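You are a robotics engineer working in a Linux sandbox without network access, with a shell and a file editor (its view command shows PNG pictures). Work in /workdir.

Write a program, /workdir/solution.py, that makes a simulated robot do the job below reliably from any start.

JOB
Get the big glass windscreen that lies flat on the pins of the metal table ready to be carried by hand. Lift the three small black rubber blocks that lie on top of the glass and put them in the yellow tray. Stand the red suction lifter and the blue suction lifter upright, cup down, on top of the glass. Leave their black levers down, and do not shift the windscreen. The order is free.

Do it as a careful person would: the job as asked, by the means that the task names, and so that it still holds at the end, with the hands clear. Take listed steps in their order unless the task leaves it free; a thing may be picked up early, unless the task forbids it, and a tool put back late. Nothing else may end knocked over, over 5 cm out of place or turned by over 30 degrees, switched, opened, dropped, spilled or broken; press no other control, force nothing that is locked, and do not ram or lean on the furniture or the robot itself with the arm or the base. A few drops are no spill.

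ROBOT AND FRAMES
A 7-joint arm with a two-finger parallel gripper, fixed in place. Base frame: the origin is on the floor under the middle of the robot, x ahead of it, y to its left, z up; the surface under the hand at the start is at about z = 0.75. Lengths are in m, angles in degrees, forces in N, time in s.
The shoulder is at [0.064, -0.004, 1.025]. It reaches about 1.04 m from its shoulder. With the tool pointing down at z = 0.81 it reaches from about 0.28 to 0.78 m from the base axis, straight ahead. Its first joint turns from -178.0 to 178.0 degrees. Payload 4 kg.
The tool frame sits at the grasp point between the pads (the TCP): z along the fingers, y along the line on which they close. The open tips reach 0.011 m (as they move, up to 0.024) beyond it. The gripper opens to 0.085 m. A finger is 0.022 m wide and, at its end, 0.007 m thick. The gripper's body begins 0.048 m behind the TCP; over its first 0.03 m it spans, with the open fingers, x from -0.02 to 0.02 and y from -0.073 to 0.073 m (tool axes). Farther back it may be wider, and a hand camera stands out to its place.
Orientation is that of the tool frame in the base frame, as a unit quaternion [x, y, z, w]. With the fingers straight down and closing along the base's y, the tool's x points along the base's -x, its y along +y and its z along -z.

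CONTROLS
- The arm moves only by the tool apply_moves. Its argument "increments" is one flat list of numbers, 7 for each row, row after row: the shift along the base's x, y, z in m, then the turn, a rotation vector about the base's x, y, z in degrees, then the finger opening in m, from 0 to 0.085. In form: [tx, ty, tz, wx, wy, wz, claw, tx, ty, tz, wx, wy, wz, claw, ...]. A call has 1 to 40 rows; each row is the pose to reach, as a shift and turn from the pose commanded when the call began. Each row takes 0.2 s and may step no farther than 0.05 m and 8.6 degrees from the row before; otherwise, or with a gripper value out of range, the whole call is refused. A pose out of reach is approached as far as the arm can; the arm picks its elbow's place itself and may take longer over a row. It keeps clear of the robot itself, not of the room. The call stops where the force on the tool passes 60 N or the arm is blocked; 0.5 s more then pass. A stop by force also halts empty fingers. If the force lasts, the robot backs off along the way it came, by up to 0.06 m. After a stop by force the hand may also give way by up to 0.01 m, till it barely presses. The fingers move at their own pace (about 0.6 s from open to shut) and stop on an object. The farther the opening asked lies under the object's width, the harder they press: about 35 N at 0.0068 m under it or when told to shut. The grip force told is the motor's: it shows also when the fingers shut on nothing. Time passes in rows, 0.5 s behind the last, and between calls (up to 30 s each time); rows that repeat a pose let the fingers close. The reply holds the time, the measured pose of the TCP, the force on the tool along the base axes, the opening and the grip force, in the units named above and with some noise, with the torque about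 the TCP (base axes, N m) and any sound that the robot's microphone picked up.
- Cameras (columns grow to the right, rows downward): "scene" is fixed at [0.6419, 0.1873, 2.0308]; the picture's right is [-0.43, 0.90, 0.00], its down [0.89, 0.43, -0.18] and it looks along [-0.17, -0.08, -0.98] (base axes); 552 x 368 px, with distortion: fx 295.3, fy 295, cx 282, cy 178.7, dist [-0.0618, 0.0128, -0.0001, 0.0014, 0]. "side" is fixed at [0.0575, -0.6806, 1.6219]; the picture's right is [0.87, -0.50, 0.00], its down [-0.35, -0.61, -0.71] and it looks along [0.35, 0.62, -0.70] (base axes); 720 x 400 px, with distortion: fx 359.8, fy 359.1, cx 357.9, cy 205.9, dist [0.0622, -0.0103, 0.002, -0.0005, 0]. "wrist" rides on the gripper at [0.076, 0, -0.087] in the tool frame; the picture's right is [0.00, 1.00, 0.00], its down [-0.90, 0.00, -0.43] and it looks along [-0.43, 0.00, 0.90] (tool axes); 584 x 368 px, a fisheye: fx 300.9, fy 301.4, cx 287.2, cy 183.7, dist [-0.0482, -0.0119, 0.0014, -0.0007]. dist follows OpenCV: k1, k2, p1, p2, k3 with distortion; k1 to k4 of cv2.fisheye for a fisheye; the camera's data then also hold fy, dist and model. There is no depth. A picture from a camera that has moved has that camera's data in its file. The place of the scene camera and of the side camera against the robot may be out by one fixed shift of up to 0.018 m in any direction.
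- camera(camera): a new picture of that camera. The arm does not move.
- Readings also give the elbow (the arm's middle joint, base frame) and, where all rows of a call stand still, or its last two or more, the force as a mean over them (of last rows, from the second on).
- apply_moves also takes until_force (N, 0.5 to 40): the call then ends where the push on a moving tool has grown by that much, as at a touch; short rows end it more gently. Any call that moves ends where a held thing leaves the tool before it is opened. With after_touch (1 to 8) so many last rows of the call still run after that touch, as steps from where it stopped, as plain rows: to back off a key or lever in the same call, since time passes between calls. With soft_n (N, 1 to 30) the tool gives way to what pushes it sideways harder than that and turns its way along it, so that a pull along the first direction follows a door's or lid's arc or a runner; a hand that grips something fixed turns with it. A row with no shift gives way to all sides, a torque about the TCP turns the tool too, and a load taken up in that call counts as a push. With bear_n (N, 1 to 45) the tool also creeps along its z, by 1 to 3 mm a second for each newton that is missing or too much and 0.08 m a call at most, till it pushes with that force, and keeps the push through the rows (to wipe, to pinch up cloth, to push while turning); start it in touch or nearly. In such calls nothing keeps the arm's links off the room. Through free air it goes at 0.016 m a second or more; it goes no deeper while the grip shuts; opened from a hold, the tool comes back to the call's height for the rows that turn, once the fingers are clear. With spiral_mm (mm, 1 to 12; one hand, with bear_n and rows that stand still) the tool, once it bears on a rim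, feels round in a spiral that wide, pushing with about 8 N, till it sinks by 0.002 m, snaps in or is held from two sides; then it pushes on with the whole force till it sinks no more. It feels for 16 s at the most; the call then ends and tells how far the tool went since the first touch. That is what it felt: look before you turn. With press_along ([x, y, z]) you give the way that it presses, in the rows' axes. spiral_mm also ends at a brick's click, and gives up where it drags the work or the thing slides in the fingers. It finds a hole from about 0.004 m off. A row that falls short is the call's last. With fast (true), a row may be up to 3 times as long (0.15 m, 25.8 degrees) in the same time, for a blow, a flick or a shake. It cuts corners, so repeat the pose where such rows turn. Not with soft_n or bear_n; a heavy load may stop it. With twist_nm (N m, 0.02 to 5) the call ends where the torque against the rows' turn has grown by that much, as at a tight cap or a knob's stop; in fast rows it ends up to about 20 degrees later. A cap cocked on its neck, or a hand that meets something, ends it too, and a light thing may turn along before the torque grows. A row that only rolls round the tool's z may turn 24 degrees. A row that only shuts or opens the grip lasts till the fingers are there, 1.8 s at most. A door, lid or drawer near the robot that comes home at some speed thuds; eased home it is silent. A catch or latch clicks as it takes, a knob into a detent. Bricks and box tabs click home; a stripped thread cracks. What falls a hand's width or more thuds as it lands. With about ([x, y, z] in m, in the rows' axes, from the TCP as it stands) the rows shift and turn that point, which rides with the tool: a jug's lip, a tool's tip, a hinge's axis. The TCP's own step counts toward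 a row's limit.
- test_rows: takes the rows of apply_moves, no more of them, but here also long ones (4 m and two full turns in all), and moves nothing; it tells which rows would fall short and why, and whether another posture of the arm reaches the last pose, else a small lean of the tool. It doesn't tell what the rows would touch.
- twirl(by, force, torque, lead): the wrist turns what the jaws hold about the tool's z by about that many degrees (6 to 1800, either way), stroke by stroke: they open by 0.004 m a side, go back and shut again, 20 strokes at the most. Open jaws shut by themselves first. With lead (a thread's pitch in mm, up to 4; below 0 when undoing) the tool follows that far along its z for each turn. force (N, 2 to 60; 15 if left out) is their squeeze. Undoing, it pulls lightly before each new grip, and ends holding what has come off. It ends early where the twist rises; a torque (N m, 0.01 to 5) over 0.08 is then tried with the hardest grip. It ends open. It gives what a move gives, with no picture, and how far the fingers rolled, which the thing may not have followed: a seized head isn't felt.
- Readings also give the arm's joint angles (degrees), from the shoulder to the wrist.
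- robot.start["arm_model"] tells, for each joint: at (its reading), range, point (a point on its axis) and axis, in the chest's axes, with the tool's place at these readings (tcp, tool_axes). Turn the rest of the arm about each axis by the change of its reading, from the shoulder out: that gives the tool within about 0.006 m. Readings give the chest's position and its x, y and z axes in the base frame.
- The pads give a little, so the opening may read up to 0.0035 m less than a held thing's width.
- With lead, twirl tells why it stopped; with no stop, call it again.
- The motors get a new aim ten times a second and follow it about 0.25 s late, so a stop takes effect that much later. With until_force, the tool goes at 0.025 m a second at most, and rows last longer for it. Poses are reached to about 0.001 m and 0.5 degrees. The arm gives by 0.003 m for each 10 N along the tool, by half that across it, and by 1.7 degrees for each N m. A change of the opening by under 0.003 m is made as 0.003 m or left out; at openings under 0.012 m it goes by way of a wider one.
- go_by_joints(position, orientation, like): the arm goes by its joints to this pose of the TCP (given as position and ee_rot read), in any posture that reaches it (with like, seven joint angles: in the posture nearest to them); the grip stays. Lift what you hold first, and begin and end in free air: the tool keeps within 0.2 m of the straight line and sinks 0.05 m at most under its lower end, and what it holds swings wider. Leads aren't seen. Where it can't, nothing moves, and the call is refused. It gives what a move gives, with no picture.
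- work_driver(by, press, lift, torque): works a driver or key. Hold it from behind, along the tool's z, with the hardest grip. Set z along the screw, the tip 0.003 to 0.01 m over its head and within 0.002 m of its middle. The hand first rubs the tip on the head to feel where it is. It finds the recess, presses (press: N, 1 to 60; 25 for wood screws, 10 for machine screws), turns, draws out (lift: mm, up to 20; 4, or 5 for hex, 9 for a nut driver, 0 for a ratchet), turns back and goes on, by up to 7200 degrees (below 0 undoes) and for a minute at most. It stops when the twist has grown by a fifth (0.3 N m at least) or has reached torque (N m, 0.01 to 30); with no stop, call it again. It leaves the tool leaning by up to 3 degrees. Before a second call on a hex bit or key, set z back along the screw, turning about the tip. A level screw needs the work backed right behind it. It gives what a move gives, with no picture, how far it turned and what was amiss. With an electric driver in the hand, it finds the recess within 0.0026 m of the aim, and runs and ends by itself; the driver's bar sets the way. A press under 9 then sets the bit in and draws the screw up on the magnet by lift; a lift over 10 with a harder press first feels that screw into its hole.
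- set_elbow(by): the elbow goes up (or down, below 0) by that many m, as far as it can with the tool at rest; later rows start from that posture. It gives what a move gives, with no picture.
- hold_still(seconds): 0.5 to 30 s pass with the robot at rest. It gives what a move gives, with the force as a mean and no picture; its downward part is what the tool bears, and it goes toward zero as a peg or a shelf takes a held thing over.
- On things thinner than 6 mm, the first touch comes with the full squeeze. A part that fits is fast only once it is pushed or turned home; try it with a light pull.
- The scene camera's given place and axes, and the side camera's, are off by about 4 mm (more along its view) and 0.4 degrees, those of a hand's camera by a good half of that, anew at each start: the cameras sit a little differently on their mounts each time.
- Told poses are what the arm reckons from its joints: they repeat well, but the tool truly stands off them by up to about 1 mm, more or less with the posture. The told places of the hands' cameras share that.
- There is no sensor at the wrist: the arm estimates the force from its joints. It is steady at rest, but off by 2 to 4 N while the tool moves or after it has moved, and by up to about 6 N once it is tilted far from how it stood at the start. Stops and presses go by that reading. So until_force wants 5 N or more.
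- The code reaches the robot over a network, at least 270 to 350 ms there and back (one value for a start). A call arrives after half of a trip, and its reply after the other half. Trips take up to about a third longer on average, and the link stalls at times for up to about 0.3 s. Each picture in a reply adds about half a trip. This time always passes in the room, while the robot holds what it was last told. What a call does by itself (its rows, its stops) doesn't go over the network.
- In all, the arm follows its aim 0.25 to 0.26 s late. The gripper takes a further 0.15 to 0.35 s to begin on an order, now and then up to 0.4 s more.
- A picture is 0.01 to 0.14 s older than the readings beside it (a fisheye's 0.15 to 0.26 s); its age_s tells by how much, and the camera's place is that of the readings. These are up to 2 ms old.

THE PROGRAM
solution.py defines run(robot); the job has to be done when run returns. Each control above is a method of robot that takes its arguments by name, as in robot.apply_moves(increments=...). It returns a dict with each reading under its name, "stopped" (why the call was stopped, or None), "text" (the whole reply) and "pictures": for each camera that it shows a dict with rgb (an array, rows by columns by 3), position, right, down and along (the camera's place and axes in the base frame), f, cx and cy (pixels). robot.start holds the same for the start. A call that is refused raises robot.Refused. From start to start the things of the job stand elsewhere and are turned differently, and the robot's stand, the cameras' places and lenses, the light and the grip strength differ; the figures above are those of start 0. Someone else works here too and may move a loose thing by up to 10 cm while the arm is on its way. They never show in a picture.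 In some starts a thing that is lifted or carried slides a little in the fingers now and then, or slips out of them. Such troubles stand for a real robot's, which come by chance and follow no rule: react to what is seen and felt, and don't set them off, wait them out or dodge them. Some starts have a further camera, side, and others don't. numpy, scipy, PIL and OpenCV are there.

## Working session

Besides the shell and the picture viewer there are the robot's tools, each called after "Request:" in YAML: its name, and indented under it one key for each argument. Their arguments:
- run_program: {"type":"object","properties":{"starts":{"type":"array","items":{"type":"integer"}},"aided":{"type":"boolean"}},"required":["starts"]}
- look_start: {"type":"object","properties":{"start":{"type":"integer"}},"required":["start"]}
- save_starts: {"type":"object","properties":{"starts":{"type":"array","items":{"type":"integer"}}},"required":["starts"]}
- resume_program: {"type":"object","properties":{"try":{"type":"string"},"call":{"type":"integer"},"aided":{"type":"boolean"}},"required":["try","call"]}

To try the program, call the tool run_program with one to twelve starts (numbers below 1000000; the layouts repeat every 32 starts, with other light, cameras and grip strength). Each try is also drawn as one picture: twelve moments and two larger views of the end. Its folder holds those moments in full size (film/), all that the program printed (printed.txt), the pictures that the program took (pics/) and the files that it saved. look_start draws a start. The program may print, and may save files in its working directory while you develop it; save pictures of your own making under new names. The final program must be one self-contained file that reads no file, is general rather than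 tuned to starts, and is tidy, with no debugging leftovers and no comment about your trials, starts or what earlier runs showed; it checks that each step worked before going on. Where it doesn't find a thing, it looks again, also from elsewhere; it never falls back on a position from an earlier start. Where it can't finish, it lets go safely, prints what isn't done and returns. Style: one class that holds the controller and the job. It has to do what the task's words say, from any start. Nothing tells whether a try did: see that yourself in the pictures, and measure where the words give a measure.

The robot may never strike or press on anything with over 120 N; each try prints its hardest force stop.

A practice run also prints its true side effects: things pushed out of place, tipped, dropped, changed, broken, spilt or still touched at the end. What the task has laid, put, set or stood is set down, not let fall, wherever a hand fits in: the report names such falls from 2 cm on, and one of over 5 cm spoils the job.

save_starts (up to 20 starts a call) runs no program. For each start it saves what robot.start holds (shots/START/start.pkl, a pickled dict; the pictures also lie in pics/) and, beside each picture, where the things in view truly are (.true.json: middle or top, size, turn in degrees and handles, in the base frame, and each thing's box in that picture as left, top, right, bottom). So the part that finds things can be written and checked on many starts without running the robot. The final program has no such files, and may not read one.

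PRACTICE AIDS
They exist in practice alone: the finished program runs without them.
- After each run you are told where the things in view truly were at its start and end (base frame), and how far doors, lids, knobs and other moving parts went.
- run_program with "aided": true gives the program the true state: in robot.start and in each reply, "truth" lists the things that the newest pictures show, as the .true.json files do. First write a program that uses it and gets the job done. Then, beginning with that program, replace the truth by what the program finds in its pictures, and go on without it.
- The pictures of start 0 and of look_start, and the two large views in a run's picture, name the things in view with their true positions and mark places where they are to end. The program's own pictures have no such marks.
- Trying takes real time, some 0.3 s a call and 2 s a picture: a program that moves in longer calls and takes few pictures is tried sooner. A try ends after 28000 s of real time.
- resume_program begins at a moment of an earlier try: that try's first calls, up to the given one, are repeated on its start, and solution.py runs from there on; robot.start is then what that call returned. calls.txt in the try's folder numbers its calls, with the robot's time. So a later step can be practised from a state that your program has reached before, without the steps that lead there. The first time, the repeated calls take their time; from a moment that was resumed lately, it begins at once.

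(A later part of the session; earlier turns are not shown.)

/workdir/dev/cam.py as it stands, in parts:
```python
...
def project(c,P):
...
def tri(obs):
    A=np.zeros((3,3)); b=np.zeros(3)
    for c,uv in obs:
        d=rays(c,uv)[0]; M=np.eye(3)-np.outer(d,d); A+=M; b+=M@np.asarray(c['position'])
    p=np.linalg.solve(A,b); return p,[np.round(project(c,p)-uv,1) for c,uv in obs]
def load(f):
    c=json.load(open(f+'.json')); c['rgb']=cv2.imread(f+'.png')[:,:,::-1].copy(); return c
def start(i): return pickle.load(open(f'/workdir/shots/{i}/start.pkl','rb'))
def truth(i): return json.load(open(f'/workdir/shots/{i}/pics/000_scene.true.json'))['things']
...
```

View /workdir/dev/o.png

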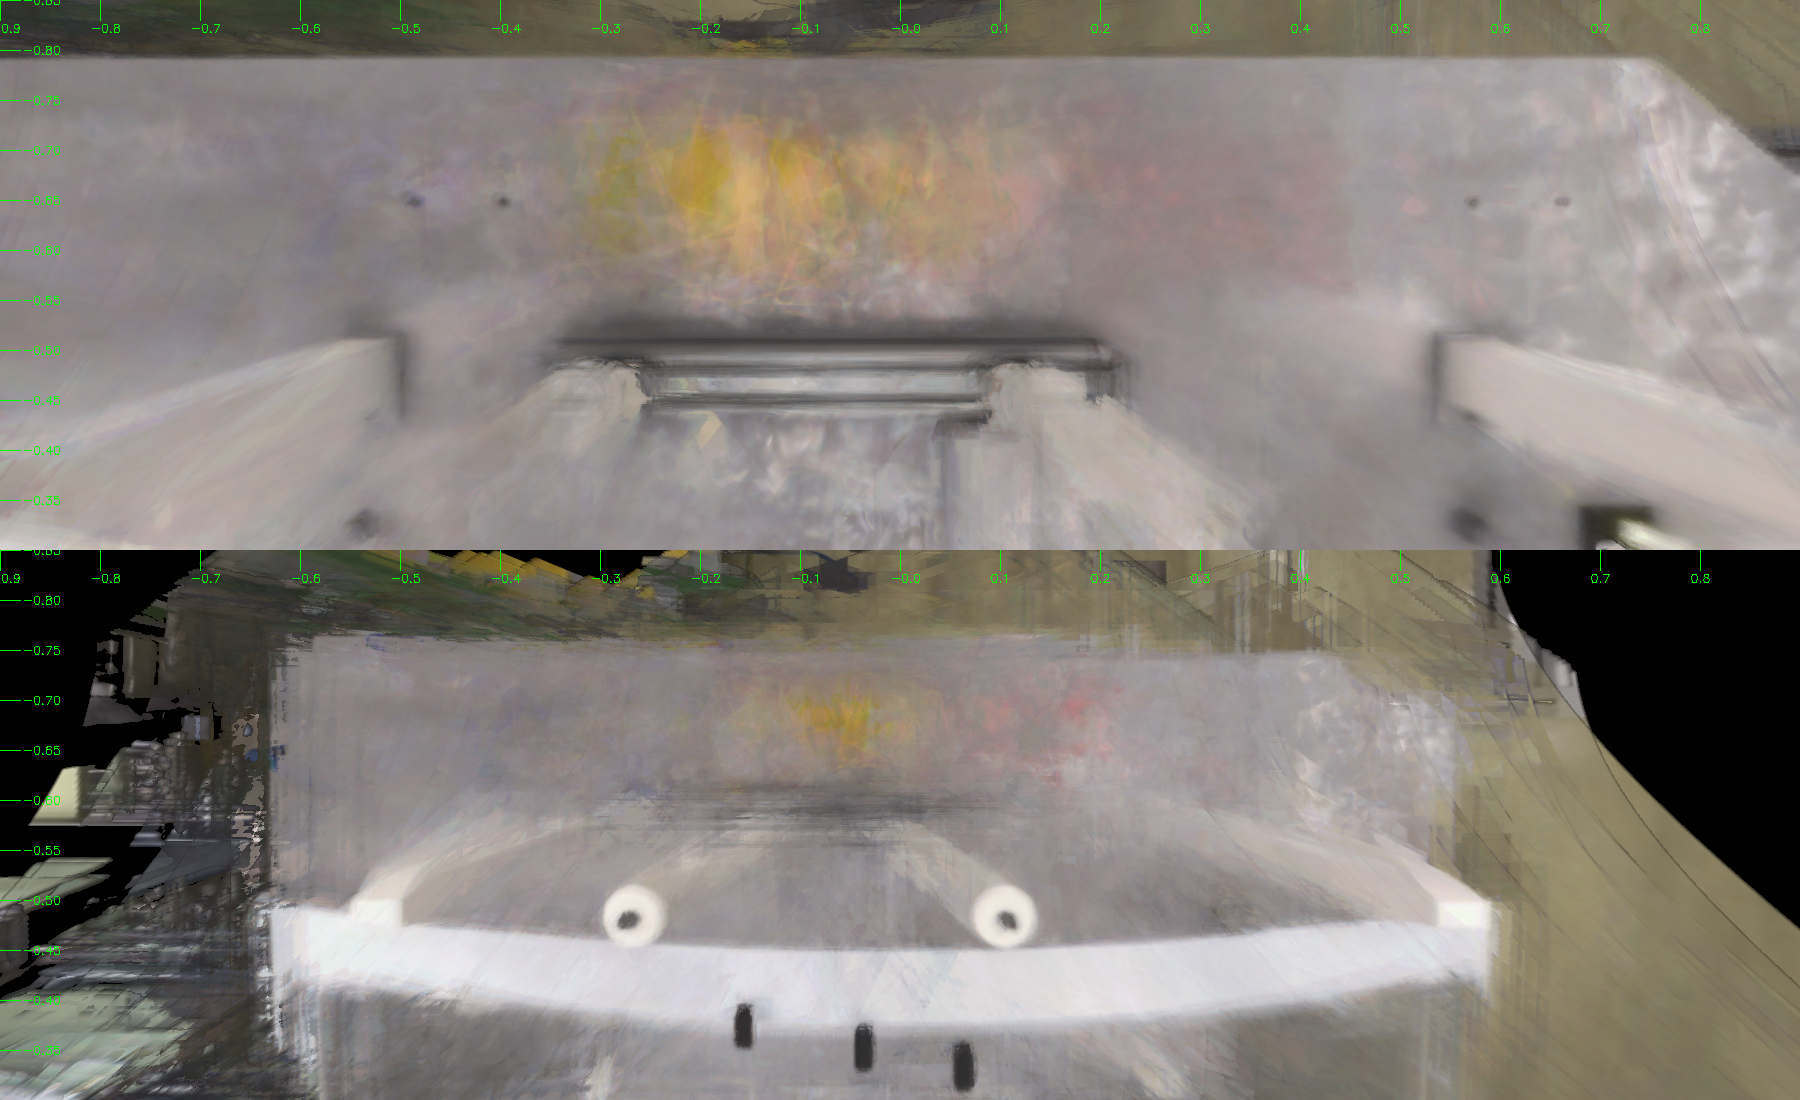

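View /workdir/dev/g.png

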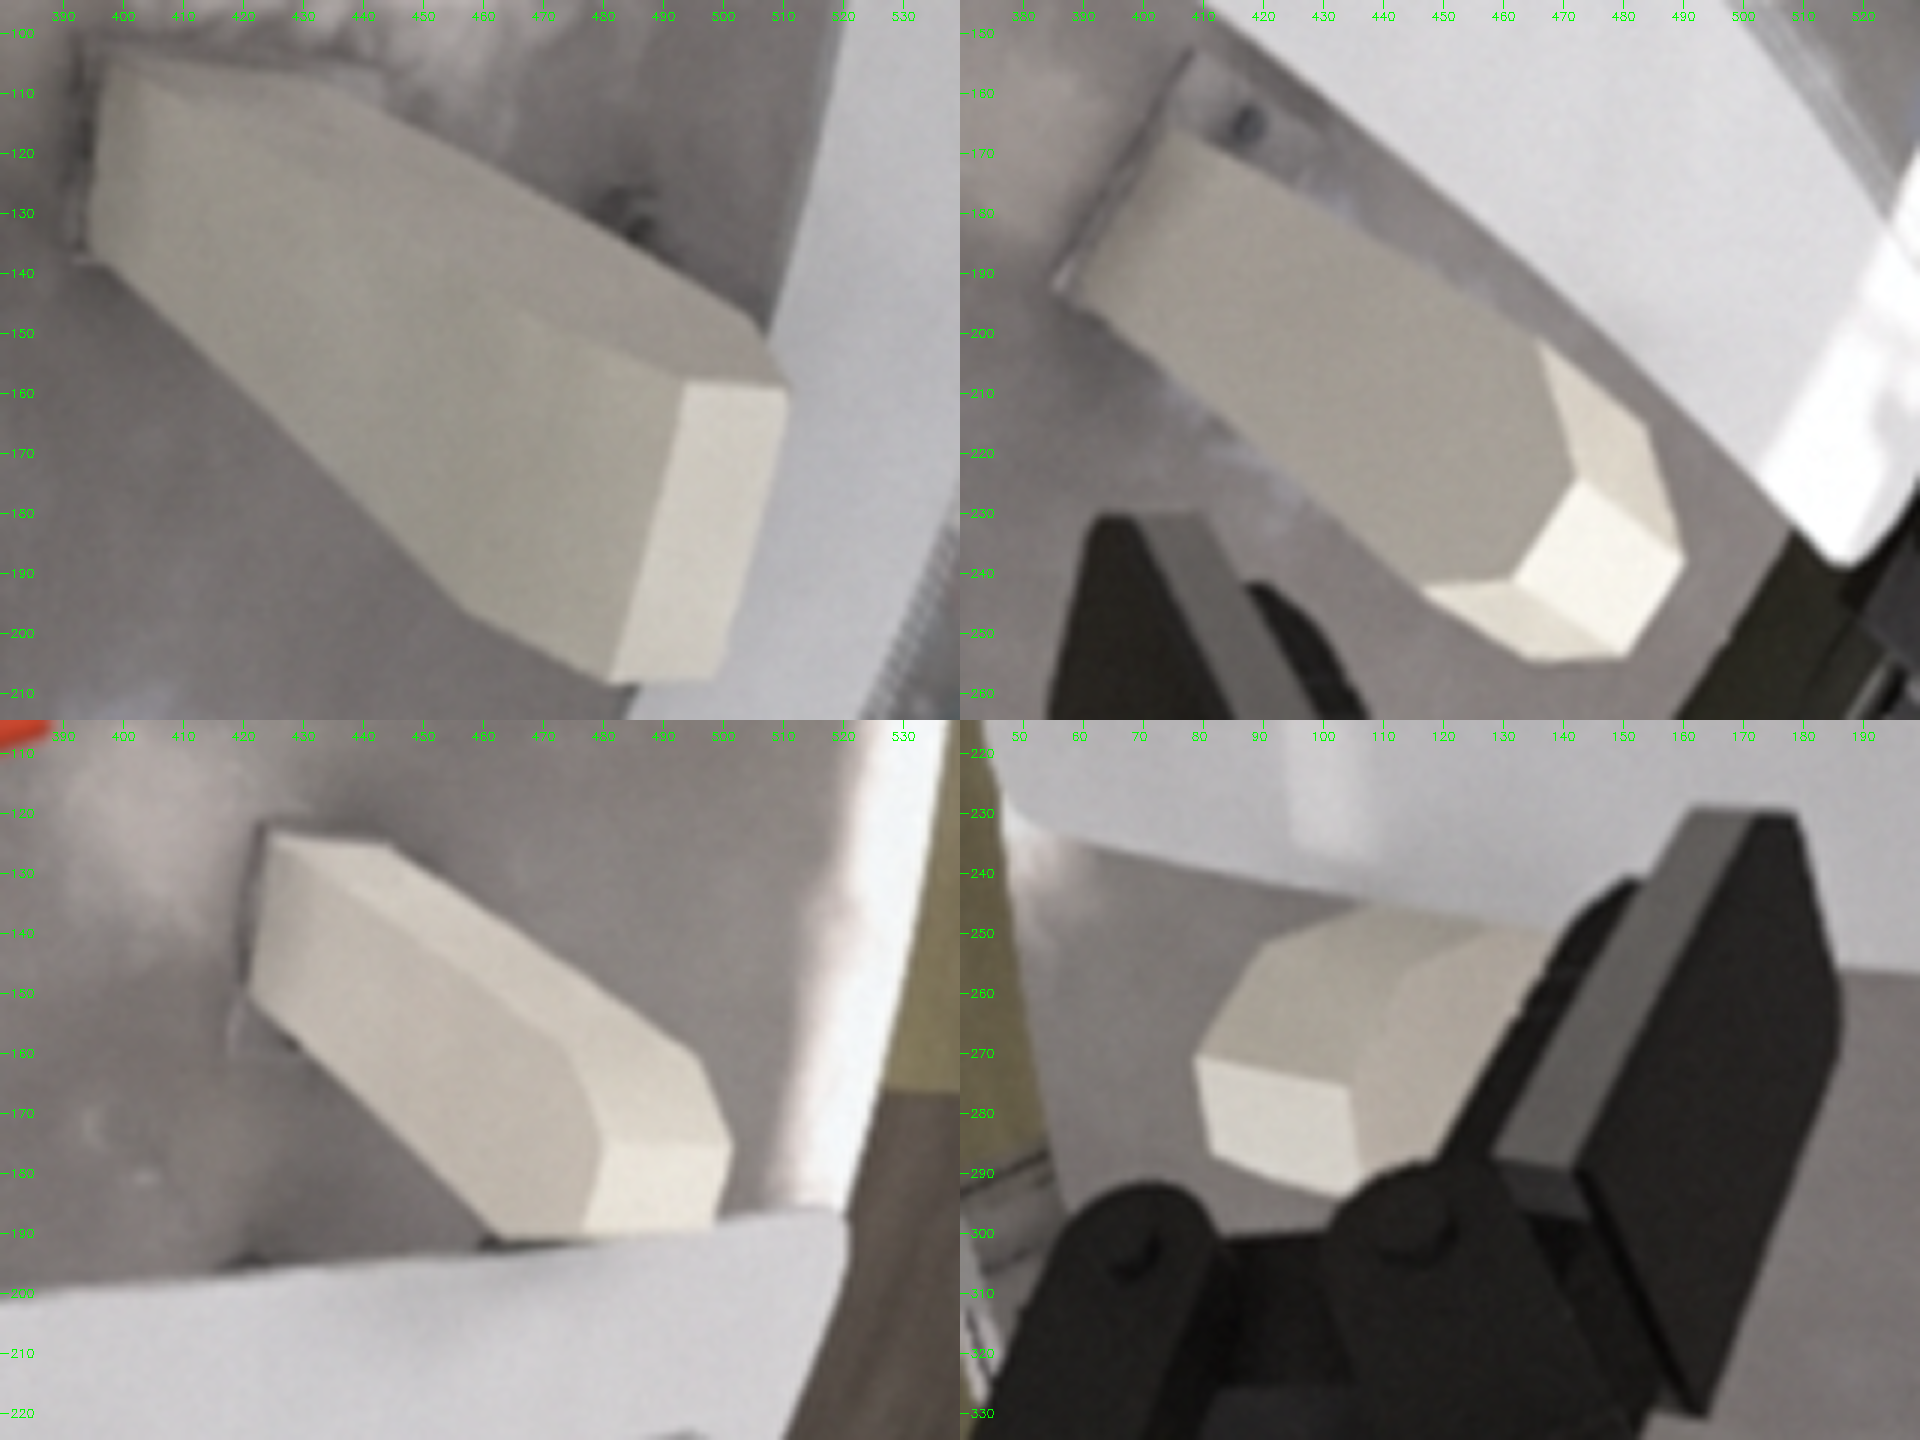

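```bash
cd /workdir/dev; cat > t1.py <<'E'
from cam import *
P='/workdir/runs/003_start0/pics/'
a,b=load(P+'015_wrist'),load(P+'019_wrist')
W=np.array([0.977,0.056,0])
for u,v in [((493.5,158),(461.5,241)),((511,159),(472.5,224)),((481,208.5),(480,254)),((499,207.5),(490.5,237.5)),((457,196),(465,254.5))]:
    p,r=tri([(a,u),(b,v)]); print((p-W).round(3),r)
# lifter overlay
def ring(r,z,n=32):
    t=np.linspace(0,2*np.pi,n,endpoint=False); return np.c_[r*np.cos(t),r*np.sin(t),np.full(n,z)]
def box(x,y,z): return np.array([[i,j,k] for i in x for j in y for k in z])
t=np.linspace(0,2*np.pi,12,endpoint=False)
parts=[np.r_[ring(0.058,0.006),ring(0.056,0.012),ring(0.04,0.024),ring(0.02,0.029)],
 box([-0.013,0.013],[-0.078,0.008],[0.035,0.042]),
 np.r_[box([0.036,0.054],[-0.011,0.011],[0.015]),box([0.044,0.058],[-0.009,0.009],[0.086])],
 np.r_[box([-0.036,-0.054],[-0.011,0.011],[0.015]),box([-0.044,-0.058],[-0.009,0.009],[0.086])],
 np.array([[x,0.011*np.cos(a),0.086+0.011*np.sin(a)] for x in(-0.059,0.059) for a in t])]
ims=[]
views=[(a,0),(b,0),(load(P+'003_wrist'),0)]+[(start(i)['pictures']['wrist'],i) for i in [1,4,5,7,13,16,18,24,28]]
for c,i in views:
    best=None
    for L in truth(i):
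        if L['name']!='suction lifter': continue
        uv=project(c,L['centre']); d=np.hypot(*(uv-[290,184]))
        if best is None or d<best[0]: best=(d,L,uv)
    d,L,uv=best; y=np.radians(L['yaw']); R=np.array([[np.cos(y),-np.sin(y),0],[np.sin(y),np.cos(y),0],[0,0,1]])
    k=4; x0,y0=(uv-60).astype(int); im=cv2.resize(cv2.getRectSubPix(c['rgb'][:,:,::-1].copy(),(120,120),(x0+59.5,y0+59.5)),None,fx=k,fy=k,interpolation=cv2.INTER_CUBIC)
    for p in parts:
        q=(project(c,p@R.T+[*L['centre'][:2],0.75])-[x0,y0]+0.5)*k-0.5
        cv2.polylines(im,[cv2.convexHull(q.astype(np.int32))],True,(0,255,0),1)
    ims.append(im)
cv2.imwrite('g.png',np.vstack([np.hstack(ims[j:j+4]) for j in range(0,12,4)]))
E
python3 t1.py
```

```text
[-0.497 -0.5    0.988] [array([0.2, 0.4]), array([-0.3, -0. ])]
[-0.472 -0.5    0.988] [array([0.3, 0.5]), array([-0.4, -0.1])]
[-0.498 -0.549  0.989] [array([0.1, 0.1]), array([-0.1, -0. ])]
[-0.471 -0.55   0.989] [array([0.1, 0.1]), array([-0.1, -0. ])]
[-0.512 -0.55   0.964] [array([0.5, 0.8]), array([-0.6, -0.1])]
```

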